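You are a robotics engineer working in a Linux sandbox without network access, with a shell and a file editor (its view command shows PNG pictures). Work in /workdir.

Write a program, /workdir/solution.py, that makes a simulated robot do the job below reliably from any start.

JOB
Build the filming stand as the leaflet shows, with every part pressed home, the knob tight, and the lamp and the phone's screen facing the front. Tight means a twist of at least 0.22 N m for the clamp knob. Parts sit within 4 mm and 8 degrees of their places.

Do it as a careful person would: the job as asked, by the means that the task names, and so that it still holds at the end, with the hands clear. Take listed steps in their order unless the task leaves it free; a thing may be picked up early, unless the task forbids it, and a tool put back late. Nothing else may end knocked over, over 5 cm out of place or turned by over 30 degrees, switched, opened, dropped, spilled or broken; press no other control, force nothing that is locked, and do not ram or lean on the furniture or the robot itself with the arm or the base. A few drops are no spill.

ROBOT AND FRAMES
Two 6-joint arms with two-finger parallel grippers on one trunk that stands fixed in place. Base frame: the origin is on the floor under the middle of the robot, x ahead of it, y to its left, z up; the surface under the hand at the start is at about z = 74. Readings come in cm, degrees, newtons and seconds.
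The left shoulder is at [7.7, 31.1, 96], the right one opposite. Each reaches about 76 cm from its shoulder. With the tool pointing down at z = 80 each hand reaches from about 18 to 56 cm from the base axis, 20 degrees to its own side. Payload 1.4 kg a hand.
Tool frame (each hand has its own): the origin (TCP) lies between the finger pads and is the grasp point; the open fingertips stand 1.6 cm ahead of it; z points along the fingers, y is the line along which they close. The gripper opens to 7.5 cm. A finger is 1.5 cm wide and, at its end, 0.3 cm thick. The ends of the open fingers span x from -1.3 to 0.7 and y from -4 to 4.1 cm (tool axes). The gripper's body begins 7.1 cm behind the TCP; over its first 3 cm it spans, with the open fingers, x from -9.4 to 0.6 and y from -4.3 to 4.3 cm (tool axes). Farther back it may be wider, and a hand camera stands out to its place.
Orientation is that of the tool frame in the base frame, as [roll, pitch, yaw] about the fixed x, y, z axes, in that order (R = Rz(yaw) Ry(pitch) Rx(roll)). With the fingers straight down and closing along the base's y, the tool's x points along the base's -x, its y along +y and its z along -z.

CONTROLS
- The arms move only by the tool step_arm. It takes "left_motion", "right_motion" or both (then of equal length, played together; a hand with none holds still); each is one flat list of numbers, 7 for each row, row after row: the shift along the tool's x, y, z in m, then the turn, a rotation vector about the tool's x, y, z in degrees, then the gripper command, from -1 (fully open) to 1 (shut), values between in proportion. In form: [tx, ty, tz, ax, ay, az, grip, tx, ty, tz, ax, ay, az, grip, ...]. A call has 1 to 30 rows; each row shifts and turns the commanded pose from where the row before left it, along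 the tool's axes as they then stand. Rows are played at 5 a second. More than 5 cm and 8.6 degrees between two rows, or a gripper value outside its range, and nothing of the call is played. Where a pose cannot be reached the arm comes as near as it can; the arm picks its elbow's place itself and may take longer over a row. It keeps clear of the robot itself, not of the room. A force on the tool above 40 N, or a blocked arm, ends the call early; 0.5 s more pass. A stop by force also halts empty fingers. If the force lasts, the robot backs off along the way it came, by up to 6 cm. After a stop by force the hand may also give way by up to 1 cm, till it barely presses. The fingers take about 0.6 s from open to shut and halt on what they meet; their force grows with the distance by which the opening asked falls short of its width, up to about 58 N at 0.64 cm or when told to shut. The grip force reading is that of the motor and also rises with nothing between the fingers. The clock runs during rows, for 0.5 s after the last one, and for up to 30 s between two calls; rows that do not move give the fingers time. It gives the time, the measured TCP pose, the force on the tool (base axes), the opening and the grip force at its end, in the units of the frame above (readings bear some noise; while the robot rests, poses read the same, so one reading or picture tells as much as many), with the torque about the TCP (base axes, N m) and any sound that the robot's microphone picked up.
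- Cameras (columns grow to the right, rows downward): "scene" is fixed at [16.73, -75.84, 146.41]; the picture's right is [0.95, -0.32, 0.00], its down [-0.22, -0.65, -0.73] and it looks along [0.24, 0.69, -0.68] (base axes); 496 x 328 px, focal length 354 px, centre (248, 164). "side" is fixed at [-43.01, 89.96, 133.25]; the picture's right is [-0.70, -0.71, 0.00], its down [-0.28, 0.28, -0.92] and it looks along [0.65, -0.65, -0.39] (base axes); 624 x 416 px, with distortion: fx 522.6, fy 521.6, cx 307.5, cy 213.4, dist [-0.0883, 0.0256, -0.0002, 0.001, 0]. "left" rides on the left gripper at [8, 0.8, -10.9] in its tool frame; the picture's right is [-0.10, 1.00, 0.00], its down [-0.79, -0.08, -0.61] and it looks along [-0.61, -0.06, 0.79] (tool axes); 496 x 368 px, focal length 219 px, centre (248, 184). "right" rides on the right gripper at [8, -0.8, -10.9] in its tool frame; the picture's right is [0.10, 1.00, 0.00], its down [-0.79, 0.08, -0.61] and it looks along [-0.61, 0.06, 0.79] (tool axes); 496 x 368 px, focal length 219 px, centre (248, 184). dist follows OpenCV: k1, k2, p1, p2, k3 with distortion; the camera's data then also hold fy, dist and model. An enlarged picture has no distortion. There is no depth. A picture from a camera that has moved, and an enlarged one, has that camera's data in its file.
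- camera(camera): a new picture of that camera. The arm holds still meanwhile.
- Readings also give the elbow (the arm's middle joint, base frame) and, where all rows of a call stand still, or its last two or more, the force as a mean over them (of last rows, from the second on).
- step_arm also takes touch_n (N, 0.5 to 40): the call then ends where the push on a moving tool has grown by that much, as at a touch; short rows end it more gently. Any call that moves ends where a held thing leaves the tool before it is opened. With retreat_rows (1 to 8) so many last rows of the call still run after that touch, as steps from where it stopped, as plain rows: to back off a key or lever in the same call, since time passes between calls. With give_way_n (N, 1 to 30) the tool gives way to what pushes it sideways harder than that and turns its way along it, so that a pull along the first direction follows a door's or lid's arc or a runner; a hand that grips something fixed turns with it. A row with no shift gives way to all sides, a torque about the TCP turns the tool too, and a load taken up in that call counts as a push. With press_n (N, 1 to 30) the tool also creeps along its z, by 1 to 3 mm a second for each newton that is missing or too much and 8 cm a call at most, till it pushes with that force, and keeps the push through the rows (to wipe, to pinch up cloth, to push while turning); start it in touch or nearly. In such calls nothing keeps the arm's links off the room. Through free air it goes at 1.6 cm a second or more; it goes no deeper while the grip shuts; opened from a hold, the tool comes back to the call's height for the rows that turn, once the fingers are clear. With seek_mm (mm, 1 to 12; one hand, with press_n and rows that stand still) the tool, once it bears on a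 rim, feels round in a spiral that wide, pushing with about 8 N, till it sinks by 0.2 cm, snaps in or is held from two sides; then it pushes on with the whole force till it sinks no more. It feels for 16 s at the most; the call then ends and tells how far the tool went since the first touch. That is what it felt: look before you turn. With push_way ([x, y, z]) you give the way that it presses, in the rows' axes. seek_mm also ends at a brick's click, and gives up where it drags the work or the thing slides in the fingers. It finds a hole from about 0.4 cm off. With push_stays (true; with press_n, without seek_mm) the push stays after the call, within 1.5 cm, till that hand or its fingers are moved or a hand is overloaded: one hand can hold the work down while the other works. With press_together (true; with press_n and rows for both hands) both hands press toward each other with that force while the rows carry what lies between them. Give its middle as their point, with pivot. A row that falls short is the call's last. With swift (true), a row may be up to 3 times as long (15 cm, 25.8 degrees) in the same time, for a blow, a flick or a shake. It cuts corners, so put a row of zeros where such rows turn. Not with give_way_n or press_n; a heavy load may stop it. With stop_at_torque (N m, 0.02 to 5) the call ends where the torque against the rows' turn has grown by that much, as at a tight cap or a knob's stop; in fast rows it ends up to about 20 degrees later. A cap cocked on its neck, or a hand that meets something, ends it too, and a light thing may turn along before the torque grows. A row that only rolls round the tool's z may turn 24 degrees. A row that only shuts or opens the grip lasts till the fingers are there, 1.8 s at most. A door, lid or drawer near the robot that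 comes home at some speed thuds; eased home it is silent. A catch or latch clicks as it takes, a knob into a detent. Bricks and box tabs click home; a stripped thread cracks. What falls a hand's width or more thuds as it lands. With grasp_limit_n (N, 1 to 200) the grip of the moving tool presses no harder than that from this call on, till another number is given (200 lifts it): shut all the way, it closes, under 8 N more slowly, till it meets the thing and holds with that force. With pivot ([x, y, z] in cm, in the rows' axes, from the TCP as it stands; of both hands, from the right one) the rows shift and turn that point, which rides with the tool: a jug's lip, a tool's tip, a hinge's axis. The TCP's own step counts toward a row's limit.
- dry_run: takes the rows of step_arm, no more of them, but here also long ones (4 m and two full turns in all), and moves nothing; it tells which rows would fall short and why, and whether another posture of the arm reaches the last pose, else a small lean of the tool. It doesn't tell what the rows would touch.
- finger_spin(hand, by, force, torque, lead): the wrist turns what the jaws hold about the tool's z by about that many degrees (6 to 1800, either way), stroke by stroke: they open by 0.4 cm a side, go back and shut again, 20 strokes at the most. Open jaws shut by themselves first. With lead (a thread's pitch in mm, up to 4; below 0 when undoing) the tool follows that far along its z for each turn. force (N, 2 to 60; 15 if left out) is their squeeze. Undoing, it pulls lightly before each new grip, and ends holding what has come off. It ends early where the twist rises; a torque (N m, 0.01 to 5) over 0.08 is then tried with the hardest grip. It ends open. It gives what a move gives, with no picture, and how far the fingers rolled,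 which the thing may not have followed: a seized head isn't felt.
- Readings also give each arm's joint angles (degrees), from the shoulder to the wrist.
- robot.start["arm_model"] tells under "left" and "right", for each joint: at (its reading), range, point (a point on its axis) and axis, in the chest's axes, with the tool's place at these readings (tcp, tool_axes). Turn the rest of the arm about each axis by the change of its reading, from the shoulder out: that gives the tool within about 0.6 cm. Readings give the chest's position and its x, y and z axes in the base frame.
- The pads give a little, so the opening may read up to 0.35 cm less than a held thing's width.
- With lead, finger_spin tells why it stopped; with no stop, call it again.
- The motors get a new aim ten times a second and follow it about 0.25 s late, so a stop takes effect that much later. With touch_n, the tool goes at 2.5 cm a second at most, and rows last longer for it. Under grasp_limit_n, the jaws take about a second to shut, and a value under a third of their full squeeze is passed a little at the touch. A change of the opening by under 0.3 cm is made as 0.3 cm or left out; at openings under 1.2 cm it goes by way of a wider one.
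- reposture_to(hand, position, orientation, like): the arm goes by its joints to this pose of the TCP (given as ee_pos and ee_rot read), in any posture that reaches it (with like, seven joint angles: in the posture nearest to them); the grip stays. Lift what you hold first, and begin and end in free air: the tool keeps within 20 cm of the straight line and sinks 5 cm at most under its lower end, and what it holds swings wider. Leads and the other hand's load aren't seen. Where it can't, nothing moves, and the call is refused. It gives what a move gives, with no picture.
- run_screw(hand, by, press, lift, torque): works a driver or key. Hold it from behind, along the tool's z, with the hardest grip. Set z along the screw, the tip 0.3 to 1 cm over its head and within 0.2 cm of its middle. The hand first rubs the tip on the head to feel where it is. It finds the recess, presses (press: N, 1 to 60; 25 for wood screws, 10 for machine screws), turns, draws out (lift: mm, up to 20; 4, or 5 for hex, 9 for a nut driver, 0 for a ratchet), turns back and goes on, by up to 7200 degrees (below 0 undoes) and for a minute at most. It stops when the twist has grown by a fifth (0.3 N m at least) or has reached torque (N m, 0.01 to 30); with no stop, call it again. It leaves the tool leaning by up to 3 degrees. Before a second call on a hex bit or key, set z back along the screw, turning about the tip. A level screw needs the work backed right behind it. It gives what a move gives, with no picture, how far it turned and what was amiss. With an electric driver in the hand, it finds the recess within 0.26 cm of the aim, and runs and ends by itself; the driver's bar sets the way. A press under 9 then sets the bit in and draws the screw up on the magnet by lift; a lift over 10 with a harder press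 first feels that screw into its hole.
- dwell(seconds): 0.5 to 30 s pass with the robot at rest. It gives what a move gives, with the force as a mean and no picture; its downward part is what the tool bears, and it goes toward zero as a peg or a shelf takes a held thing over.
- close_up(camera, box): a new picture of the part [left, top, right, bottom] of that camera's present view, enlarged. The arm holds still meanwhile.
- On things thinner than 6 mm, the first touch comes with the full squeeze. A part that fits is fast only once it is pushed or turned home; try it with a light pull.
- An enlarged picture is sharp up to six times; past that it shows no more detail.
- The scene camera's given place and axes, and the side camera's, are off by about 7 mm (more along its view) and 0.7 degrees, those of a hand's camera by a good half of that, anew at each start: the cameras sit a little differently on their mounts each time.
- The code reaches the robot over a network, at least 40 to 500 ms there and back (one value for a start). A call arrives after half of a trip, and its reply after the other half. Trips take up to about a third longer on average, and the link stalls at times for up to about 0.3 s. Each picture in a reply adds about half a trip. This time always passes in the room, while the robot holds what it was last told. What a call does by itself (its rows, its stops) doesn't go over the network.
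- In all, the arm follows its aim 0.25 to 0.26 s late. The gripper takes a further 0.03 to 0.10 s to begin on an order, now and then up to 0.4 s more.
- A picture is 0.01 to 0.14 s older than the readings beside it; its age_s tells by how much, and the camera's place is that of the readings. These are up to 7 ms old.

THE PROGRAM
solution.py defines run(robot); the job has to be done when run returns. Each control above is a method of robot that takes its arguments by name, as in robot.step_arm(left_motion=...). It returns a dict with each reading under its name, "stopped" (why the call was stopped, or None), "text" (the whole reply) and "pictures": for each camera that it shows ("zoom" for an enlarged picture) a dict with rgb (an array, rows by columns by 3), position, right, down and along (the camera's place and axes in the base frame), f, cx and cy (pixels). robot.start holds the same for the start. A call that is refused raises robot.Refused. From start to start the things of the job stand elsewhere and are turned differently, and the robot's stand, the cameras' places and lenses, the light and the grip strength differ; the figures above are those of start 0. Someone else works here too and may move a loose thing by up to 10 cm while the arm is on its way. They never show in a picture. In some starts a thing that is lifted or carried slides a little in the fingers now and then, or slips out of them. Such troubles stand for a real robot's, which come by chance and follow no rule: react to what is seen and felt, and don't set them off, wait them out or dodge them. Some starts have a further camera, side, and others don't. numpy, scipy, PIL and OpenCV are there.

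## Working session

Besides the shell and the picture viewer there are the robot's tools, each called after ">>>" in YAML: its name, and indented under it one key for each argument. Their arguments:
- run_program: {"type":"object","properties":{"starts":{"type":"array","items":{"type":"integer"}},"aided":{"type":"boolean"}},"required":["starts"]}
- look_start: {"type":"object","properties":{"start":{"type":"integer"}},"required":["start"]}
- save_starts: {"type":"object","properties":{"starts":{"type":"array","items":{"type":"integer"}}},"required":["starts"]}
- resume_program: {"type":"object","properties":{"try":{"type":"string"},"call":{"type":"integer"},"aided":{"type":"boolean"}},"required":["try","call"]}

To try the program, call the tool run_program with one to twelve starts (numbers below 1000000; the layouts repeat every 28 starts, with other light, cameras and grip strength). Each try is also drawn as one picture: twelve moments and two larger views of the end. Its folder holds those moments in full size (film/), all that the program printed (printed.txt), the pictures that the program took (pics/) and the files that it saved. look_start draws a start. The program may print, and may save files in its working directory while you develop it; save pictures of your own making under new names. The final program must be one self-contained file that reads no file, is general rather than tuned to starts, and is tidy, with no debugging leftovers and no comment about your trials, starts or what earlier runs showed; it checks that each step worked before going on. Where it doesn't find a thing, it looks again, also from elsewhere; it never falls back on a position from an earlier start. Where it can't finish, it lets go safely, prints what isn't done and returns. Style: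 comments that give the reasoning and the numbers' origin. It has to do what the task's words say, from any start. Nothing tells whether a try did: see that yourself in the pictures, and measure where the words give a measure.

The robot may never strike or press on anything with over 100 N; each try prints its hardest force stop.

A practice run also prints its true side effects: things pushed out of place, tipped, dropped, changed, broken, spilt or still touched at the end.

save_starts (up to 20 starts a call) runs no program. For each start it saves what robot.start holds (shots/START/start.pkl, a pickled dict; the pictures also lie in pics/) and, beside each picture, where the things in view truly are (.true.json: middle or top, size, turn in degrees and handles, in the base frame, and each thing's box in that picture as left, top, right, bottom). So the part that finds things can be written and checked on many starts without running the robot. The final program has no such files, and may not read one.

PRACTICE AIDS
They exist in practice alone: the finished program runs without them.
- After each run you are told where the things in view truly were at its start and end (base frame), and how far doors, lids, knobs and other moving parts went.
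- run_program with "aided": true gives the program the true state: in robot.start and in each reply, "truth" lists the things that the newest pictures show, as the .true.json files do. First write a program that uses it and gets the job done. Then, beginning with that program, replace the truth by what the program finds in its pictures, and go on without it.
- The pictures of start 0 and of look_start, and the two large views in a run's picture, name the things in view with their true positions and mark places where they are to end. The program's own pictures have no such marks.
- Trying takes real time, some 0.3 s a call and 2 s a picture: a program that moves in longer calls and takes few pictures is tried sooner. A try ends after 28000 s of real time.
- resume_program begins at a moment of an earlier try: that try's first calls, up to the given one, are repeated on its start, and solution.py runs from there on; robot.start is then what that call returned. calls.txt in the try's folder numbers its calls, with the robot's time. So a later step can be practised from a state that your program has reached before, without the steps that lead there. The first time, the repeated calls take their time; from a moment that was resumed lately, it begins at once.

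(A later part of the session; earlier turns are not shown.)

```bash
cd /workdir; cat src/g_bench.py; cat dev/aid.py
```

```text
from f_arm import *

# --------------------------------------------------------------------------------------
# The workplace as a whole: looking at things, and finding a free way among them.
# --------------------------------------------------------------------------------------
ATTITUDES = np.array([turn(Y, -outward) @ turn(X, sideways) @ turn(Z, yaw) @ turn(Y, 180) for outward in range(-30, 61, 10)
                      for sideways in range(-40, 41, 20) for yaw in range(-90, 91, 30)])


class Bench:
    def __init__(self, robot):
        self.robot, self.room, self.things = robot, Room(), []
        self.belief, self.reserved, self.unseen = self.room.belief, [], []
        self.arms = {side: Arm(robot, side, self.room) for side in SIDES}
        self.lenses = robot.start["pictures"]
        self.eyes = {name: self.arms[name].eye if name in SIDES else
                     Frame(self.room, camera_pose(picture), spread(0.8, 0.8, 0.8, 0.6, 0.6, 0.6))
                     for name, picture in self.lenses.items()}

    def add(self, kind, T, cov):
        self.things.append(Thing(kind, self.room, T, cov))
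        return self.things[-1]

    @property
    def board(self):
        return next(t for t in self.things if t.kind is WORK_BOARD)

    def all(self, kind):
        return [t for t in self.things if t.kind is kind]

    def standing(self):
        return [t for t in self.things if not isinstance(t.parent, Arm)]

    def on_table(self, points):
        """Roughly: the table goes on for 20 cm round the board, but for 4 cm only at the robot's side."""
        if not self.all(WORK_BOARD):
            return (np.abs(points[..., :2] - (48, 0)) < (34, 68)).all(-1)
        return (np.abs(apply(inv(self.board.T), points)[..., :2] - (0, 5)) < (62, 30)).all(-1)

    def lay(self, thing):
        """A thing lies loose from now on. What lies on the board goes along if the board is pushed."""
        on_board = (np.abs(apply(inv(self.board.T), thing.middle)[:2]) < (42, 17.5)).all()
        thing.hand_to(self.board if on_board else self.room)

    def loose(self, thing):
        return thing.parent in (self.room, self.board)

    def other(self, arm):
        return next(a for a in self.arms.values() if a is not arm)

    # ---- looking

    def view(self, name, picture):
        """Wrap a picture with its camera and with what the robot hides in it."""
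        arm = self.arms.get(name)
        if arm:
            arm.moved_to(camera_pose(picture) @ inv(arm.mount))
        covers = [(hand_outline(round(a.width, 1), a is not arm), inv(self.eyes[name].T) @ a.T) for a in self.arms.values()]
        balls = [ball for a in self.arms.values() if a is not arm
                 for ball in zip(arm_balls(a.frames(a.q))[:LINK_BALLS], BALL_RADII)]
        view = View(picture, self.eyes[name].T, covers, balls)
        view.eye = self.eyes[name]
        return view

    def picture(self, name, points=None, margin=1.0):
        """A new picture, enlarged round some points with a margin in cm."""
        lens = View(self.lenses[name], self.eyes[name].T)
        if points is None:
            half, middle = lens.size / 2, lens.size / 2
        else:
            pixels = np.clip(lens.project(points), 0, lens.size)
            near = max(np.linalg.norm(points - lens.camera[:3, 3], axis=1).min(), 5)
            half = np.ptp(pixels, axis=0) / 2 + margin * lens.f / near
            # An enlarged picture is sharp up to six times.
            half = lens.size / 2 * np.clip((half / (lens.size / 2)).max(), 1 / 6, 1)
            middle = np.clip((pixels.min(0) + pixels.max(0)) / 2, half, lens.size - half)
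        corners = [int(round(v)) for v in (*(middle - half), *(middle + half))]
        return self.view(name, self.robot.close_up(camera=name, box=corners)["pictures"]["zoom"])

    def keep(self, view):
        """Pin a view's camera to the room, so that the view stays of use after the arm has moved on."""
        view.eye = Frame(view.eye, np.eye(4), np.zeros((6, 6)))
        view.eye.hand_to(self.room)
        return view

    def hiders(self, *but):
        return [(t.kind.body, t.T) for t in self.things if t not in but and t.kind is not WORK_BOARD]

    def observe(self, view, thing, least=0.35, jump=None):
        """Fit a thing in a view and, if enough of its edges are there, believe it. Returns the fit.

        jump: the covariance of a slip or a push that the thing may or may not have had.
        """
        T, view.camera = thing.T, view.eye.T
        H = thing.jacobian(T[:3, 3]) - view.eye.jacobian(T[:3, 3])
        # However sharp the picture, the shapes and the lens are true to 0.15 mm across, 0.4 % in range.
        sight = thing.middle - view.camera[:3, 3]
        floor = spread(0.015, 0.015, 0.015, 0.15, 0.15, 0.15)
        floor[:3, :3] += 0.004 ** 2 * np.outer(sight, sight)
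        prior = self.belief.covariance(H) + floor
        others = [(t.kind.shape, t.T) for t in self.things if t is not thing and t.kind is not WORK_BOARD]
        result = fit([view], [(thing.kind.shape, np.eye(4))], T, prior, others)
        if jump is not None:
            wider = prior + turned(thing.parent.T) @ jump @ turned(thing.parent.T).T
            moved = max((fit([view], [(thing.kind.shape, np.eye(4))], T, wider, others, start, wide=start is None)
                         for start in (result.T, None, None)), key=lambda option: option.support)
            change = between(T, moved.T)
            surprise = change @ inv(prior + moved.cov) @ change
            if moved.support >= least and (moved.support > result.support + 0.07 or
                                           moved.support > result.support - 0.02 and surprise > 25):
                thing.loosen(jump)
                result, prior = moved, wider
        if result.support >= least:
            self.believe(H, T, prior, result, floor)
        return result

    def believe(self, H, T, prior, result, floor):
        self.belief.update(H, result.information, (result.information + inv(prior)) @ between(T, result.T), floor)

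    def rests_like(self, thing, T):
        """A thing has come to rest with the height and the lean of this pose."""
        goal = nudge(thing.T, np.r_[0, 0, T[2, 3] - thing.T[2, 3], rotvec(swing(thing.T[:3, :3] @ T[2, :3], Z)[:3, :3])])
        information = inv(spread(1e3, 1e3, 0.02, 0.1, 0.1, 1e4))
        self.belief.update(thing.jacobian(thing.T[:3, 3]), information, information @ between(thing.T, goal), 0)

    def calibrate_eye(self, arm):
        """Find where the hand's camera truly sits, from the fingers in its picture."""
        fingers = Shape(finger(1, arm.width) + finger(-1, arm.width))
        view = self.picture(arm.side, apply(arm.T, fingers.corners[fingers.corners[:, 2] > -2]), 1.5)
        view.covers = []
        T = arm.T
        H = arm.jacobian(T[:3, 3]) - arm.eye.jacobian(T[:3, 3])
        floor = spread(0.03, 0.02, 0.05, 0.3, 0.3, 0.3)
        prior = self.belief.covariance(H) + floor
        result = fit([view], [(fingers, np.eye(4))], T, prior)
        if result.support > 0.4:
            self.believe(H, T, prior, result, floor)
        return result

    # ---- clearance

    def obstacles(self, *but):
        return [(t.kind.body, t.T) for t in self.standing() if t not in but] + self.unseen

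    def gaps(self, points, radii, obstacles, table=True):
        """For each row of balls: the least distance to the table and the obstacles, up to 4 cm."""
        gap = np.minimum((points[..., 2] - radii - TABLE).min(-1), 4.0) if table else np.full(len(points), 4.0)
        low, high = points.min(-2), points.max(-2)
        for shape, T in obstacles:
            corners = apply(T, shape.corners)
            lower, upper = corners.min(0) - 4 - radii.max(), corners.max(0) + 4 + radii.max()
            rows = np.flatnonzero(((high > lower) & (low < upper)).all(-1))
            row, ball = np.nonzero(((points[rows] > lower) & (points[rows] < upper)).all(-1))
            if len(row):
                np.minimum.at(gap, rows[row], shape.distance(apply(inv(T), points[rows[row], ball])) - radii[ball])
        return gap

    def hand_gaps(self, tools, opening, obstacles):
        return self.gaps(apply(tools, hand_points(opening)), HAND[:, 3], obstacles + [(TRUNK, np.eye(4))])

    def thing_gaps(self, kind, poses, obstacles):
        return self.gaps(apply(poses, kind.probes), np.zeros(len(kind.probes)), obstacles)

    def arm_gaps(self, arm, frames, obstacles, other=True):
        """The links against the things and the trunk, and the whole arm against the other arm."""
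        balls = arm_balls(frames)
        gap = np.minimum(self.gaps(balls[:, :LINK_BALLS], BALL_RADII[:LINK_BALLS], obstacles),
                         (TRUNK.distance(balls[:, 6:LINK_BALLS]) - BALL_RADII[6:LINK_BALLS]).min(-1) + 1)
        if other:
            theirs = arm_balls(self.other(arm).frames(self.other(arm).q))
            apart_by = np.linalg.norm(balls[:, :, None] - theirs, axis=-1) - BALL_RADII[:, None] - BALL_RADII
            gap = np.minimum(gap, apart_by.min((1, 2)) - 3)
        return gap

    def clearance(self, arm, Q, other=True):
        frames = arm.frames(Q)
        obstacles = self.obstacles() + [(t.kind.body, t.T) for t in self.things if other and t.parent is self.other(arm)]
        gap = np.minimum(self.arm_gaps(arm, frames, obstacles, other),
                         self.hand_gaps(frames[:, 6], max(arm.width, arm.opening), obstacles))
        if arm.load:
            gap = np.minimum(gap, self.thing_gaps(arm.load.kind, frames[:, 6] @ arm.load.local, obstacles))
        return gap

    # ---- going places

    def route(self, arm, goal):
        """Joint waypoints to the goal that keep 2 cm clear, or near the ends as clear as these are."""
        ends = np.array([arm.q, goal])
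        tools, end_gaps = arm.frames(ends)[:, 6], self.clearance(arm, ends)

        def lifted(end, height):
            return np.clip(arm.joints(shift(z=max(0, height - tools[end, 2, 3])) @ tools[end]), LOW + 1, HIGH - 1)

        def candidates():
            yield []
            for rise in (3, 6, 9, 13, 17, 22):
                height = tools[:, 2, 3].min() + rise
                yield [lifted(0, height), lifted(1, height)]
            for rise in (2, 5, 9):
                height = tools[:, 2, 3].max() + rise
                yield [lifted(0, height), lifted(1, height)]
            for attempt in range(120):
                up = [lifted(end, tools[end, 2, 3] + RANDOM.uniform(0, 14)) for end in (0, 1)]
                via = (up[0] + up[1]) / 2 + (RANDOM.normal(size=6) * (8, 8, 10, 15, 10, 25) - (0, 8, 5, 0, 0, 0)) * (0.4 + attempt / 70)
                yield [up[0], np.clip(via, LOW + 1, HIGH - 1), up[1]]

        best = -np.inf, None
        for vias in candidates():
            way = np.array([arm.q, *vias, goal])
            marks = np.r_[0, np.cumsum(np.abs(np.diff(way, axis=0)) @ (0.7, 0.6, 0.6, 0.4, 0.3, 0.15) + 1e-6)]
            stops = np.linspace(0, marks[-1], 3 + int(marks[-1] / 2))
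            Q = np.array([np.interp(stops, marks, joint) for joint in way.T]).T
            needed = np.minimum(2.0, np.minimum(end_gaps[0] + 0.08 * stops, end_gaps[1] + 0.08 * stops[::-1]) - 0.25)
            spare = (self.clearance(arm, Q) - needed).min()
            if spare >= 0:
                return Q[1:]
            best = max(best, (spare, Q[1:]), key=lambda option: option[0])
        if best[0] < -1.0:
            raise Trouble(f"no free way for the {arm.side} arm")
        return best[1]

    def go(self, arm, T, speed=1.0):
        goal = arm.joints(T)
        if leeway(goal) < -1:
            raise Trouble(f"out of the {arm.side} arm's reach")
        if not arm.follow(self.route(arm, goal), speed):
            raise Trouble(f"the {arm.side} arm was stopped on its way")

    def park(self, arm):
        """Out to the arm's own side, where it is in the way of neither the other arm nor the cameras."""
        T = shift(*foot(arm.side)) @ turn(Z, 85 * SIDES[arm.side]) @ shift(22, 0, 4) @ turn(Y, 180)
        if apart(arm.T, T)[0] > 4:
            self.go(arm, T)

    def go_look(self, point, distance, arms=None, avoid=()):
        """Bring a hand's camera over a point, with a clear sight that is unlike those from the eyes to avoid."""
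        options = []
        for arm in arms or self.arms.values():
            # The fingers fill the lower half of the picture, so the point goes into the upper half.
            sight = apply(arm.eye.local, distance * unit(Z - 0.38 * Y))
            tools = shift(*point) @ turn(Z, heading(point - foot(arm.side))) @ ATTITUDES @ shift(*-sight)
            Q, rays = arm.joints(tools, True), unit(apply(tools, arm.eye.local[None, :3, 3])[:, 0] - point)
            cost = 10 * (1 - rays[:, 2]) + 5 / np.maximum(leeway(Q), 1) + np.abs(Q - arm.q).max(1) / 100
            for eye in avoid:
                cost += 6 * np.clip((rays @ unit(eye - point) - 0.85) / 0.15, 0, 1)
            good = np.flatnonzero(leeway(Q) > 3)
            options += [(cost[i], arm, tools[i], rays[i]) for i in good[self.clearance(arm, Q[good], False) > 2]]
        for _, arm, T, ray in sorted(options, key=lambda option: option[0]):
            line = point + np.outer(np.arange(5, distance - 5), ray)
            if self.gaps(line[None], np.zeros(len(line)), self.hiders())[0] > 0.7:
                self.park(self.other(arm))
                self.go(arm, T)
                return arm
        raise Trouble("no place to look from")
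"""logging hooks and truth-based scout"""
from harness import *
import k_job
from k_job import Job,Scout,wrist_lever
sl=lambda T:round(math.degrees(math.acos(np.clip(-T[2,2],-1,1))))
def wrap(cls,name,before=None,after=None):
    f=getattr(cls,name)
    def g(self,*a,**k):
        if before: before(self,*a,**k)
        r=f(self,*a,**k)
        if after: after(self,r,*a,**k)
        return r
    setattr(cls,name,g)
def hooks():
    now=lambda j:f"[{j.robot.n} t={j.robot.last['t']:.0f}]"
    wrap(Job,'grasp',lambda j,th,p:log(now(j),'GRASP',th.name,p.arm.side,f'cost {p.cost:.1f} slant {sl(th.T@p.grasp)}','at',th.middle.round(1),'grip',p.grasp[:3,3]),
         lambda j,r,th,p:log('  width',p.arm.width,'want',p.width,'off',between(th.T@p.grasp,p.arm.T)*DEG))
    wrap(Job,'take',None,lambda j,r,th,p:log('  in hand',between(inv(p.grasp),th.local)*DEG,'F',p.arm.reply[p.arm.side+'_ft_force']))
    st=lambda tag:(lambda j,r,p:log(' ',now(j),tag,'off',between(p.T,p.arm.load.T)*DEG,'h %.2f'%j.height(p),'F',p.arm.reply[p.arm.side+'_ft_force']))
    wrap(Job,'sink',None,st('sink'))
    def hov(j,r,p,*a): j._h=between(p.T,p.arm.load.T)*DEG
    wrap(Job,'hover',None,hov)
    def tapped(j,r,p,aside):
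        d=between(p.T,p.arm.load.T)*DEG;log(f'  tap[{j.robot.n}] aim',aside,'hover',j._h[:2],'land',d[:2],'h %.2f'%(j.height(p)-p.goal.depth),'rot',d[3:].round(1))
    wrap(Job,'tap',None,tapped)
    wrap(Job,'enter',lambda j,p:log(now(j),'FIT',p.arm.side,f'cost {p.cost:.1f} slant {sl(j.tool_at(p,0))} short {p.short:.1f}'))
    wrap(Job,'leave',None,lambda j,r,arm,th,g:log(' ',now(j),'left high %.2f'%r,truth_of(j.robot,th)))
    wrap(Job,'drag',None,lambda j,r,base,p,path:log(' ',now(j),'dragged off',between(path[-1],base.T)*DEG))
    wrap(Job,'set_down',lambda j,p:log(now(j),'PUT',p.T[:3,3]))
    wrap(Job,'push',None,lambda j,r,arm,**k:log(' ',now(j),'push snap',r,'lever %.1f'%wrist_lever(arm.T)))
    wrap(Job,'fit_part',lambda j,k,g:(save(j,j.robot,k.name),log(now(j),'STEP',k.name)),None)
def truthful(n):
    def survey(s):
        b=s.bench;from_truth(b,n)
        for t in b.things:
            if t.kind is not WORK_BOARD: b.lay(t)
        for a in b.arms.values(): b.calibrate_eye(a)
        for a in b.arms.values(): b.park(a)
    def inspect(s,th):
        b=s.bench
        if th.checked: return
        arm=b.go_look(th.middle,26);v=b.picture(arm.side,th.corners,2)
        if hasattr(th,'cands'): disambiguate(b,th,v);th.cands=[0]
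        b.observe(v,th,jump=k_job.NUDGE);th.checked=True
    Scout.survey=survey;Scout.inspect=inspect
def main(robot,aided=True):
    try:
        n=int(os.getcwd().split('start')[-1]);hooks()
        if aided: truthful(n)
        r=resumed(robot)
        if r:
            j=r[1];k=len(j.built)-1
            for i,(kind,goal) in enumerate(k_job.leaflet(j.built[0],j.placed)):
                if i>=k: j.fit_part(kind,goal)
        else:
            patch();Job(Proxy(robot)).work()
    except Exception: log(traceback.format_exc())
```

```bash
cd /workdir; cat src/h_plan.py
```

```text
from g_bench import *

# --------------------------------------------------------------------------------------
# Choosing how to take a thing up, and how to get it from there into a grasp that suits its
# goal: directly, by passing it to the other hand, or by putting it down somewhere handier.
# Costs are plain numbers: about 1 for an easy move, infinite if blocked or out of reach.
# --------------------------------------------------------------------------------------
BACK, STAND_OFF = 3.5, 9.0  # a hand comes in and leaves along its fingers from this far: at the table, at the other hand
REGRASP, PASS, PUT = 2.5, 1.5, 5.0


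class Holds:
    """Tool poses in a thing's frame, each with the width that it grips and a cost."""

    def __init__(self, poses, widths, costs):
        self.poses, self.widths, self.costs = np.array(poses), np.array(widths), np.array(costs, float)

    def __getitem__(self, index):
        return Holds(self.poses[index], self.widths[index], self.costs[index])

    def __len__(self):
        return len(self.poses)

    def costing(self, costs):
        return Holds(self.poses, self.widths, costs)

    def varied(self, count, kind):
        """Indices of the cheapest few that are unlike each other."""
        order, chosen = np.argsort(self.costs)[:np.isfinite(self.costs).sum()], []
        marks = apply(self.poses, np.array([(0, 0, 0), (0, 0, -4), (3, 0, 0)]))
        while len(order) and len(chosen) < count:
            chosen.append(order[0])
            twins = apply(kind.symmetries, marks[order[0]])
            order = order[np.linalg.norm(marks[order, None] - twins, axis=-1).max(2).min(1) > 0.9]
        return np.array(chosen, int)


@functools.lru_cache(None)
def all_holds(kind):
    """The holds at which only the pads touch a thing."""
    found = []
    for (middle, axis, width, cost), way, angle in itertools.product(kind.grips, (1, -1), range(0, 360, 5)):
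        G = shift(*middle) @ swing(Y, way * axis) @ turn(Y, angle) @ shift(z=-PAD)
        points = apply(G @ np.array([shift(z=z) for z in (0.2, -1, -2.5)]), hand_points(width + 0.3))
        if (kind.body.distance(points) - HAND[:, 3]).min() > 0:
            found.append((G, width, cost))
    return Holds(*zip(*found))


def skewed_holds(kind, T, arm):
    """Pinches at a slant to a thing's faces, within an arm's reach. Pads hold up to some 45 degrees askew."""
    count, plain = 30000, all_holds(kind)
    skews = RANDOM.uniform((-32, 0, -46), (32, 0, 46), (count, 3))
    poses = np.tile(np.eye(4), (count, 1, 1))
    poses[:, :3, :3] = rotations(np.radians(skews))
    poses[:, :3, 3] = PAD * Z + RANDOM.normal(size=(count, 3)) * (0.4, 0, 0.4)
    which = RANDOM.integers(len(plain), size=count)
    poses = plain.poses[which] @ poses @ shift(z=-PAD)
    keep = finite(strain(arm, T @ poses, 2.5))[:4000]
    poses, skews = poses[keep], skews[keep]
    # What lies between the pads sets the width. It must be nearly as wide 0.35 cm in from the fingertips.
    x, y, z = np.moveaxis(apply(inv(poses), kind.skin), -1, 0)
    low, high, inner_low, inner_high = (sign * np.where((np.abs(x) < 0.6) & (z < tip), sign * y, -99).max(1)
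                                        for tip in (1.35, 1.0) for sign in (-1, 1))
    poses[:, :3, 3] += poses[:, :3, 1] * ((low + high) / 2)[:, None]
    keep = (inner_low < low + 0.22) & (inner_high > high - 0.22) & (high - low > 0.8) & (high - low < 6.6)
    holds = Holds(poses, high - low + 0.1, 4 + np.abs(skews) @ (0.12, 0, 0.06))[keep]
    return holds[(kind.body.distance(apply(holds.poses, hand_points(holds.widths + 0.5))) - HAND[:, 3]).min(1, initial=9) > 0]


class Goal:
    """A pose in a parent frame, reached from above.

    The thing enters its parent depth above the pose, after passing over a stud of some height.
    It may be let go up to short above the pose. finish: "press", "turn", or "slide" for
    what slides home by its own weight.
    """

    def __init__(self, parent, local, depth=0.0, finish=None, short=0.0, stud=0.0):
        self.parent, self.local, self.depth, self.finish = parent, local, depth, finish
        self.short, self.rise = short, depth + stud + 1.2

    @property
    def T(self):
        return self.parent.T @ self.local


class Pick:
    """An arm, its tool's pose in the thing's frame, the width there and the opening to come in with."""

    def __init__(self, cost, arm, grasp, width, opening, ease=0.0, skewed=False):
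        self.cost, self.arm, self.grasp, self.width, self.opening = cost, arm, grasp, width, opening
        self.ease, self.skewed = ease, skewed


class Drop:
    """Where an arm's load is to go: a goal, the thing's turn there, and how far short it is let go."""

    def __init__(self, cost, arm, goal, symmetry=np.eye(4), short=0.0):
        self.cost, self.arm, self.goal, self.symmetry, self.short = cost, arm, goal, symmetry, short

    @property
    def T(self):
        return self.goal.T @ self.symmetry


def slant(tools):
    return np.degrees(np.arccos(np.clip(-tools[..., 2, 2], -1, 1)))


def wrist_lever(tools):
    """How far to the side of the TCP the wrist stands."""
    return np.linalg.norm(tools[..., :2, 0] * TOOL[0] + tools[..., :2, 2] * TOOL[1], axis=-1)


def strain(arm, tools, rise=0.0, back=BACK, easy_slant=40):
    """The cost of working at each tool pose: more near the joints' limits, and more aslant."""
    room = leeway(arm.joints(tools, True))
    good = (room > 1) & (slant(tools) < 105)
    for T in (tools[good] @ shift(z=-back), shift(z=rise) @ tools[good]):
        room[good] = np.minimum(room[good], leeway(arm.joints(T, True)))
    return np.where(good & (room > 1), 5 / np.maximum(room, 1) + (slant(tools) / easy_slant) ** 2, np.inf)


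def finite(costs):
    return np.flatnonzero(np.isfinite(costs))


class Planner:
    def __init__(self, bench):
        self.bench, self.arms = bench, list(bench.arms.values())

    # ---- the cost of one move, for many tool poses at once

    def crowding(self, stations, obstacles):
        """The cost of the hand's nearness to things over some stations (tool poses, openings)."""
        gap = np.full(len(stations[0][0]), 4.0)
        for tools, openings in stations:
            left = np.flatnonzero(gap > 0.05)
            gap[left] = np.minimum(gap[left], self.bench.hand_gaps(tools[left], openings[left], obstacles))
        return np.where(gap > 0.05, 0.25 / (np.abs(gap) + 0.1), np.inf)

    def reach(self, arm, tools, rise, obstacles):
        costs = strain(arm, tools, rise)
        left = finite(costs)
        costs[left[self.bench.arm_gaps(arm, arm.frames(arm.joints(tools[left], True)), obstacles, False) < 1]] = np.inf
        return costs

    def picking(self, arm, tools, widths, obstacles):
        """The costs of taking a thing up, and the openings to come in with."""
        costs, openings = self.reach(arm, tools, 2.5, obstacles), widths.copy()
        left = finite(costs)
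        tools, widths, spares = tools[left], widths[left], np.array([1.2, 0.7, 0.35])
        options = [0.4 / spare + self.crowding([(tools @ shift(z=-back), np.minimum(widths + 2 * spare, WIDEST))
                                                for back in (0, 1.5, BACK)], obstacles) for spare in spares]
        costs[left] += np.min(options, 0) + np.where(np.isfinite(self.crowding([(tools, widths)], obstacles)), 0, np.inf)
        openings[left] = np.minimum(widths + 2 * spares[np.argmin(options, 0)], WIDEST)
        return costs, openings

    def placing(self, arm, tools, widths, goal, obstacles):
        """The costs of bringing a thing down, and how far short of its place it must be let go."""
        costs = self.reach(arm, tools, goal.rise, obstacles)
        left, extra, shorts = finite(costs), np.full(len(tools), np.inf), np.zeros(len(tools))
        for short in np.linspace(0, goal.short, 1 + math.ceil(goal.short)):
            ends = shift(z=short) @ tools[left]
            stations = [(ends @ shift(z=-back), widths[left] + 0.9) for back in (0, 1.5, BACK)]
            stations += [(shift(z=z) @ ends, widths[left]) for z in np.linspace(0, goal.rise - short, 2 + int(goal.rise / 2.5))]
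            extra[left], shorts[left] = short + self.crowding(stations, obstacles), short
            left = left[np.isinf(extra[left])]
        return costs + extra, shorts

    def fitting(self, arm, kind, holds, goal, obstacles):
        """For each hold: the cost of fitting the part with it, the best of its turns, and how far short."""
        tools = (goal.T @ kind.symmetries[:, None] @ holds.poses).reshape(-1, 4, 4)
        costs = strain(arm, tools, goal.rise) + (slant(tools) / 40) ** 2
        if goal.finish == "turn":
            costs[slant(inv(goal.T) @ tools) > 4] = np.inf
        # Of a round thing's many turns, the easiest two are enough.
        rank = costs.reshape(kind.turns, -1).argsort(0).argsort(0).ravel()
        left = finite(np.where(rank < (2 if kind.turns > 4 else 4), costs, np.inf))
        costs, shorts = np.full((2, len(tools)), np.inf)
        costs[left], shorts[left] = self.placing(arm, tools[left], np.tile(holds.widths, kind.turns)[left], goal, obstacles)
        costs += (slant(tools) / 40) ** 2 + REGRASP * ((wrist_lever(tools) > 7) & (goal.finish == "press"))
        costs, shorts = costs.reshape(kind.turns, -1), shorts.reshape(kind.turns, -1)
        # The hand's camera should have the mouth well within its picture, which is 40 degrees to either side.
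        sight = np.degrees(np.arccos(unit(inv(holds.poses @ arm.mount)[:, :3, 3])[:, 2]))
        askew = np.abs(holds.poses[:, :3, 1] @ np.array([axis for _, axis, _, _ in kind.grips]).T).max(1) < 0.985
        best, rows = costs.argmin(0), np.arange(len(holds))
        return costs[best, rows] + 3 * np.clip((sight - 25) / 10, 0, 1) + 12 * askew, kind.symmetries[best], shorts[best, rows]

    # ---- from hand to hand

    def clashing(self, gives, takes):
        """For each pair of holds: the cost of the two hands' nearness as one comes in and the other leaves."""
        gap = np.full((len(gives), len(takes)), 4.0)
        gap[gives.poses[:, :3, 2] @ takes.poses[:, :3, 2].T > 0.6] = 0
        for still, moving, table in ((gives, takes, gap), (takes, gives, gap.T)):
            for row, T, width in zip(table, still.poses, still.widths):
                for back in (0, 2, 5):
                    left = np.flatnonzero(row > 0.35)
                    points = apply(inv(T) @ moving.poses[left] @ shift(z=-back), hand_points(np.minimum(moving.widths[left] + 1.6, WIDEST)))
                    row[left] = np.minimum(row[left], self.bench.gaps(points, HAND[:, 3], [(hand_outline(round(width, 1), True), np.eye(4))], False))
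        return np.where(gap > 0.35, 0.6 / np.maximum(gap, 0.35), np.inf)

    def passing(self, giver, kind, gives, takes, count):
        """Poses of a thing between the arms, and the costs of passing it there, by pose, giver's hold and taker's hold."""
        poses = np.tile(np.eye(4), (count, 1, 1))
        turns = unit(RANDOM.normal(size=(count, 4)))
        poses[:, :3, :3] = rotations(unit(turns[:, :3]) * 2 * np.arccos(turns[:, 3:]))
        middles = RANDOM.uniform((27, -24, 84), (48, 6, 102), (count, 3))
        poses[:, :3, 3] = middles - poses[:, :3, :3] @ kind.shape.middle
        a, b = (strain(arm, poses[:, None] @ holds.poses, 0, STAND_OFF, 90)
                for arm, holds in ((giver, gives), (self.bench.other(giver), takes)))
        a += (middles[:, 2:] - 84) / 30
        keep = np.isfinite(a.min(1) + b.min(1))
        return poses[keep], a[keep, :, None] + b[keep, None] + self.clashing(gives, takes) + takes.costs + PASS

    def takes(self, arm, kind, goal, obstacles):
        """The holds in which an arm can fit a part best, in all of the part's turns if these are few."""
        holds = all_holds(kind)
        if kind.turns > 4:
            holds = holds[np.abs(holds.poses[:, 1, 1]) > 0.999]
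        holds = holds.costing(holds.costs + self.fitting(arm, kind, holds, goal, obstacles)[0])
        holds = holds[holds.varied(10, kind)]
        turns = kind.symmetries[::1 + kind.turns // 12]
        return Holds((turns[:, None] @ holds.poses).reshape(-1, 4, 4), np.tile(holds.widths, len(turns)), np.tile(holds.costs, len(turns)))

    def values(self, arm, kind, holds, goal, obstacles):
        """What it costs from each hold on to get the part fitted, by this hand or by the other."""
        values = holds.costs + self.fitting(arm, kind, holds, goal, obstacles)[0]
        if values.min(initial=np.inf) > holds.costs.min(initial=np.inf) + PASS + 4:
            some, takes = holds.varied(20, kind), self.takes(self.bench.other(arm), kind, goal, obstacles)
            if len(some) and len(takes):
                costs = self.passing(arm, kind, holds[some], takes, 900)[1].min((0, 2), initial=np.inf)
                values[some] = np.minimum(values[some], holds.costs[some] + costs)
        return values

    def meeting(self, giver, goal):
        """The best pose in which to pass the load on toward its goal, and the other hand's pick there."""
        bench, taker, kind, obstacles = self.bench, self.bench.other(giver), giver.load.kind, self.bench.obstacles()
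        gives, takes = Holds([inv(giver.load.local)], [giver.width + 0.2], [0]), self.takes(taker, kind, goal, obstacles)
        if not len(takes):
            return None, None
        poses, costs = self.passing(giver, kind, gives, takes, 5000)
        j, costs = costs[:, 0].argmin(1), costs[:, 0].min(1)
        order = np.argsort(costs)[:min(300, np.isfinite(costs).sum())]
        poses, j, costs = poses[order], j[order], costs[order]
        gap, balls = bench.thing_gaps(kind, poses, obstacles), []
        for arm, tools in ((giver, poses @ gives.poses), (taker, poses @ takes.poses[j])):
            for back in (STAND_OFF, 0):
                frames = arm.frames(arm.joints(tools @ shift(z=-back), True))
                gap = np.min([gap, bench.arm_gaps(arm, frames, obstacles, False), bench.hand_gaps(frames[:, 6], WIDEST, obstacles)], 0)
            balls.append(arm_balls(frames))
        # Leaving out the fingers, the arms have to stay as far apart as the robot itself would keep them.
        bodies = np.arange(len(BALL_RADII)) != FINGER_BALL
        apart_by = (np.linalg.norm(balls[0][:, :, None] - balls[1][:, None], axis=-1) - BALL_RADII[:, None] - BALL_RADII)[:, bodies][:, :, bodies]
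        costs += np.where((gap > 2) & (apart_by.min((1, 2), initial=9) > -1), 2 / np.maximum(gap, 2), np.inf)
        if np.isinf(costs.min(initial=np.inf)):
            return None, None
        k = costs.argmin()
        return poses[k], Pick(costs[k], taker, takes.poses[j[k]], takes.widths[j[k]], min(takes.widths[j[k]] + 1.6, WIDEST))

    # ---- whole moves

    def pick(self, thing, goal=None, obstacles=None):
        """The best way to take a thing up, with an eye to its goal; None if there is no way."""
        kind, options = thing.kind, []
        obstacles = obstacles or self.bench.obstacles(thing)
        for skewed, arm in itertools.product((False, True), self.arms):
            if skewed and any(option.ease < 7 and not option.skewed for option in options):
                break
            holds = skewed_holds(kind, thing.T, arm) if skewed else all_holds(kind)
            eases, openings = self.picking(arm, thing.T @ holds.poses, holds.widths, obstacles)
            left = finite(eases)
            left = left[np.argsort((eases + holds.costs)[left])[:150 if skewed else None]]
            costs = (eases + holds.costs)[left]
            if goal and len(left):
                values = self.values(arm, kind, holds[left].costing(costs), goal, obstacles)
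                costs = np.minimum(values, costs + PUT + 8) if kind.steady else values
            options += [Pick(cost, arm, holds.poses[i], holds.widths[i], openings[i], eases[i], skewed)
                        for cost, i in zip(costs, left) if cost < np.inf]
        return min(options, key=lambda option: option.cost, default=None)

    def direct(self, arm, goal):
        """Fitting the load as it is held now."""
        held = Holds([inv(arm.load.local)], [arm.width + 0.2], [0])
        (cost,), (symmetry,), (short,) = self.fitting(arm, arm.load.kind, held, goal, self.bench.obstacles())
        return Drop(cost, arm, goal, symmetry, short)

    def spots(self, kind, obstacles):
        """Poses on the board or just off its ends in which a thing can be put down, and costs: more where it is cramped."""
        board, count = self.bench.board.T, 5000
        poses = np.tile(board, (count, 1, 1))
        poses[:, :3, :3] = rotations(np.outer(RANDOM.uniform(0, 2 * math.pi, count), Z))
        poses[:, :3, 3] = apply(board, RANDOM.uniform((-54, -17.5, 0), (54, 17.5, 0), (count, 3)))
        poses = poses @ np.array(kind.steady)[RANDOM.integers(len(kind.steady), size=count)]
        x, y, _ = np.abs(apply(inv(board) @ poses, kind.body.corners)).T
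        poses[:, 2, 3] += (BOARD - TABLE) * (x.max(0) < 42)
        poses = poses[((x.max(0) < 42) | (x.min(0) > 42.5)) & (x.max(0) < 55) & (y.max(0) < 17.5)]
        standing = [(shape, T) for shape, T in obstacles if shape is not WORK_BOARD.body] + self.bench.reserved
        probes = kind.probes[:60]
        gaps = self.bench.gaps(apply(poses, probes), np.zeros(len(probes)), standing, False)
        return poses[gaps > 1.2], 3 / gaps[gaps > 1.2] - 0.75

    def putting(self, arm, goal=None):
        """Where to put the load down so that it can be taken up again, if there is a goal toward that."""
        bench, kind, obstacles = self.bench, arm.load.kind, self.bench.obstacles()
        grasp, spot = inv(arm.load.local), Goal(bench.room, np.eye(4), short=0.6)
        poses, costs = self.spots(kind, obstacles)

        def turns(poses):
            """Of the thing's symmetries, that which has the hand most upright."""
            return kind.symmetries[(poses[:, 2, :3] @ (kind.symmetries @ grasp)[:, :3, 2].T).argmin(1)]

        costs += strain(arm, poses @ turns(poses) @ grasp, spot.rise) + np.linalg.norm(poses[:, :3, 3] - arm.T[:3, 3], axis=1) / 60
        order = np.argsort(costs)[:min(900, np.isfinite(costs).sum())]
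        poses, costs, later = poses[order], costs[order], []
        for taker in self.arms:
            for rest in kind.steady:
                holds = all_holds(kind)
                tools = shift(60, 0, TABLE) @ rest @ holds.poses
                holds = holds.costing(holds.costs + self.crowding([(tools, np.minimum(holds.widths + 1.1, WIDEST))], []))
                holds = holds[finite(np.where(slant(tools) < 35, holds.costs, np.inf))]
                holds = holds.costing(self.values(taker, kind, holds, goal, obstacles) if goal and len(holds) else holds.costs)
                holds = holds[holds.varied(8, kind)]
                later += [(taker, S @ G, width, cost + np.where(poses[:, 2, :3] @ rest[2, :3] > 0.99, strain(taker, poses @ S @ G, 2.5), np.inf), cost)
                          for G, width, cost in zip(holds.poses, holds.widths, holds.costs) for S in kind.symmetries[::1 + kind.turns // 6]]
        if not later or not len(poses):
            return None
        hopes = np.array([hope for _, _, _, hope, _ in later])
        order = np.argsort(costs + hopes.min(0))[:250]
        poses, costs, hopes = poses[order], costs[order], hopes[:, order]
        placing, shorts = self.placing(arm, poses @ turns(poses) @ grasp, np.full(len(poses), arm.width + 0.2), spot, obstacles)
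        costs += placing + 4 * shorts
        onward, ranks = np.full(len(poses), np.inf), hopes.argsort(0).argsort(0)
        for (taker, G, width, hope, cost), hope, rank in zip(later, hopes, ranks):
            left = finite(np.where(rank < 4, costs + hope, np.inf))
            picks = self.picking(taker, poses[left] @ G, np.full(len(left), width), obstacles + bench.reserved)[0]
            onward[left] = np.minimum(onward[left], picks + cost)
        best = (costs + onward).argmin()
        if np.isfinite(costs[best] + onward[best]):
            return Drop(onward[best] + PUT, arm, Goal(bench.room, poses[best]), turns(poses)[best], shorts[best])

    def pressing(self, thing):
        """The grasp on a seated part that bends the soft wrist least under a push."""
        holds, options = all_holds(thing.kind), []
        for arm in self.arms:
            costs, openings = self.picking(arm, thing.T @ holds.poses, holds.widths, self.bench.obstacles(thing))
            costs += wrist_lever(thing.T @ holds.poses) / 1.5 + np.linalg.norm(apply(holds.poses, PAD * Z[None])[:, 0, :2], axis=1)
            options += [Pick(costs[i], arm, holds.poses[i], holds.widths[i], openings[i]) for i in finite(costs)]
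        return min(options, key=lambda option: option.cost, default=None)

    # ---- the base

    def base_path(self, base):
        """A way to slide the base to a good site, past the blocks and past as many parts as may be.

        There it faces the robot, within 40 cm of the left arm's foot, which can then turn the knob with
        an upright hand. Returns the base's poses, or None if it is well enough where it is, and the
        parts that have to be moved out of its way.
        """
        bench, count = self.bench, 3000
        start = np.r_[apply(base.T, (*SOCKET, 0))[:2], heading(base.T[:, 0])]
        sites = RANDOM.uniform((33, 7, -96), (47, 24, -84), (count, 3))
        sites[0] = start[0], start[1], (start[2] + 270) % 360 - 270
        far = np.linalg.norm(sites[:, :2] - foot("left")[:2], axis=1)
        cost = ((sites[:, 0] - 38) / 5) ** 2 + ((sites[:, 1] - 13) / 4) ** 2 + ((sites[:, 2] + 90) / 5) ** 2 + 3 * np.maximum(far - 39, 0)
        sites[:, 2] += 360 * np.round((start[2] - sites[:, 2] + RANDOM.uniform(-25, 25, count)) / 360)
        vias = start + (sites - start) * RANDOM.random((count, 3)) + RANDOM.normal(size=(count, 3)) * (4, 4, 0)
        vias[0], cost[0] = start, cost[0] - 1.5
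        cost += (np.linalg.norm((vias - start)[:, :2], axis=1) + np.linalg.norm((sites - vias)[:, :2], axis=1)) / 15
        states = np.concatenate([np.linspace(start + 0 * vias, vias, 13), np.linspace(vias, sites, 13)[1:]]).swapaxes(0, 1)
        paths = np.tile(np.eye(4), (count * 25, 1, 1))
        paths[:, :3, :3] = rotations(np.outer(np.radians(states[..., 2]), Z))
        paths[:, :3, 3] = np.c_[states[..., :2].reshape(-1, 2), np.full(len(paths), BOARD)]
        paths = paths.reshape(count, 25, 4, 4) @ shift(*-np.array(SOCKET))
        # It may hang over the board's edge by 2 cm at the site and 4 cm on its way.
        overhang = (np.abs(apply(inv(bench.board.T) @ paths, BASE.body.corners[:8:2])[..., :2]) - (42, 17.5)).max((2, 3))
        cost += 20 * np.maximum(overhang[:, -1] - 2, 0) + 20 * np.maximum(overhang.max(1) - max(4, overhang[0, 0]), 0)
        best = np.argsort(cost)[:400]
        paths, cost, swept = paths[best], cost[best], {}
        for thing in bench.things:
            if thing.kind not in (BASE, WORK_BOARD):
                gaps = (np.abs(apply(inv(paths) @ thing.T, thing.kind.probes[:70])[..., :2]) - (10, 7)).max(-1).min(-1)
                lack = np.maximum(np.clip(gaps[:, 0] - 0.2, 0.1, 1.2) - gaps.min(1), np.where(best == 0, 0.8, 2) - gaps[:, -1])
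                if thing.kind.steady and thing.kind.grips:
                    swept[thing] = lack > 0
                    cost += 1.2 * swept[thing]
                else:
                    cost += 20 * np.maximum(lack, 0)
        k = cost.argmin()
        return paths[k] if best[k] else None, [thing for thing in swept if swept[thing][k]]

    def dragging(self, base, path):
        """The grasp that takes the base furthest along a path at the least strain, and that part of the path."""
        holds, obstacles, options = all_holds(BASE), self.bench.obstacles(base), []
        # The pads creep up the socket meanwhile, so they take a new hold after 18 cm or 90 degrees.
        path = path[np.cumsum([max(np.divide(apart(A, B), (18, 90))) for A, B in zip([path[0], *path], path)]) < 1]
        for arm in self.arms:
            costs, openings = self.picking(arm, base.T @ holds.poses, holds.widths, obstacles)
            left = finite(costs)
            for i, strains in zip(left, strain(arm, path[:, None] @ holds.poses[left], 1.0).T):
                far = int(np.argmax(np.r_[strains, np.inf] > 4))
                cost = costs[i] + np.max(strains[:far], initial=0) + 3 * (far < len(path)) + 8 * (1 - far / len(path))
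                options.append((Pick(cost, arm, holds.poses[i], holds.widths[i], openings[i]), far))
        for pick, far in sorted(options, key=lambda option: option[0].cost):
            if far > 1 and self.bench.hand_gaps(path[:far] @ pick.grasp, pick.width + 1.2, obstacles).min() > 0.5:
                return pick, path[:far]
        raise Trouble("no grasp to slide the base with")


def leaflet(base, placed):
    """The leaflet's steps in their order: each part's kind and its goal. placed: the parts already on."""
    yield REMOTE, Goal(base, shift(*FRAME, 1.2), 0.6, "slide", 0.5)
    yield COLUMN, Goal(base, shift(*SOCKET, 1.2), 2.2, "press")
    column = placed[COLUMN]
    for k, (kind, direction) in enumerate(((SHORT_ARM, 180), (LONG_ARM, 0), (MEDIUM_ARM, -90))):
        # The column has a collar up to 2.6 cm, a shaft up to 13.8 and a stud of 1.8; sleeves are 1.8 cm high, hubs 2.
        z, squared = 2.6 + 3.8 * k, nearest(column, base.T)
        yield SLEEVE, Goal(column, squared @ shift(z=z), 13.8 - z, "slide", max(0, 9 - z), 1.8)
        yield kind, Goal(column, squared @ shift(z=z + 1.8) @ turn(Z, direction), 12.0 - z, "slide", max(0, 7 - z), 1.8)
    yield KNOB, Goal(column, shift(z=14.0), 1.6, "turn")
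    for kind, arm, length in ((CRADLE, MEDIUM_ARM, 8.0), (LAMP, LONG_ARM, 11.5), (MICROPHONE, SHORT_ARM, 7.5)):
        facing = 90 * round(heading((inv(placed[arm].T) @ base.T)[:, 0]) / 90)
        yield kind, Goal(placed[arm], shift(length, 0, 0.6) @ turn(Z, facing), 1.4, "press")
    yield PHONE, Goal(placed[CRADLE], nearest(placed[CRADLE], base.T) @ shift(z=1.75), 1.65, "press")
    yield WINDSCREEN, Goal(placed[MICROPHONE], shift(z=2.8), 3.3, "press")


def nearest(thing, T):
    """The symmetry of a thing that turns it most like a pose."""
    return min(thing.kind.symmetries, key=lambda S: apart(thing.T @ S, T)[1])
```

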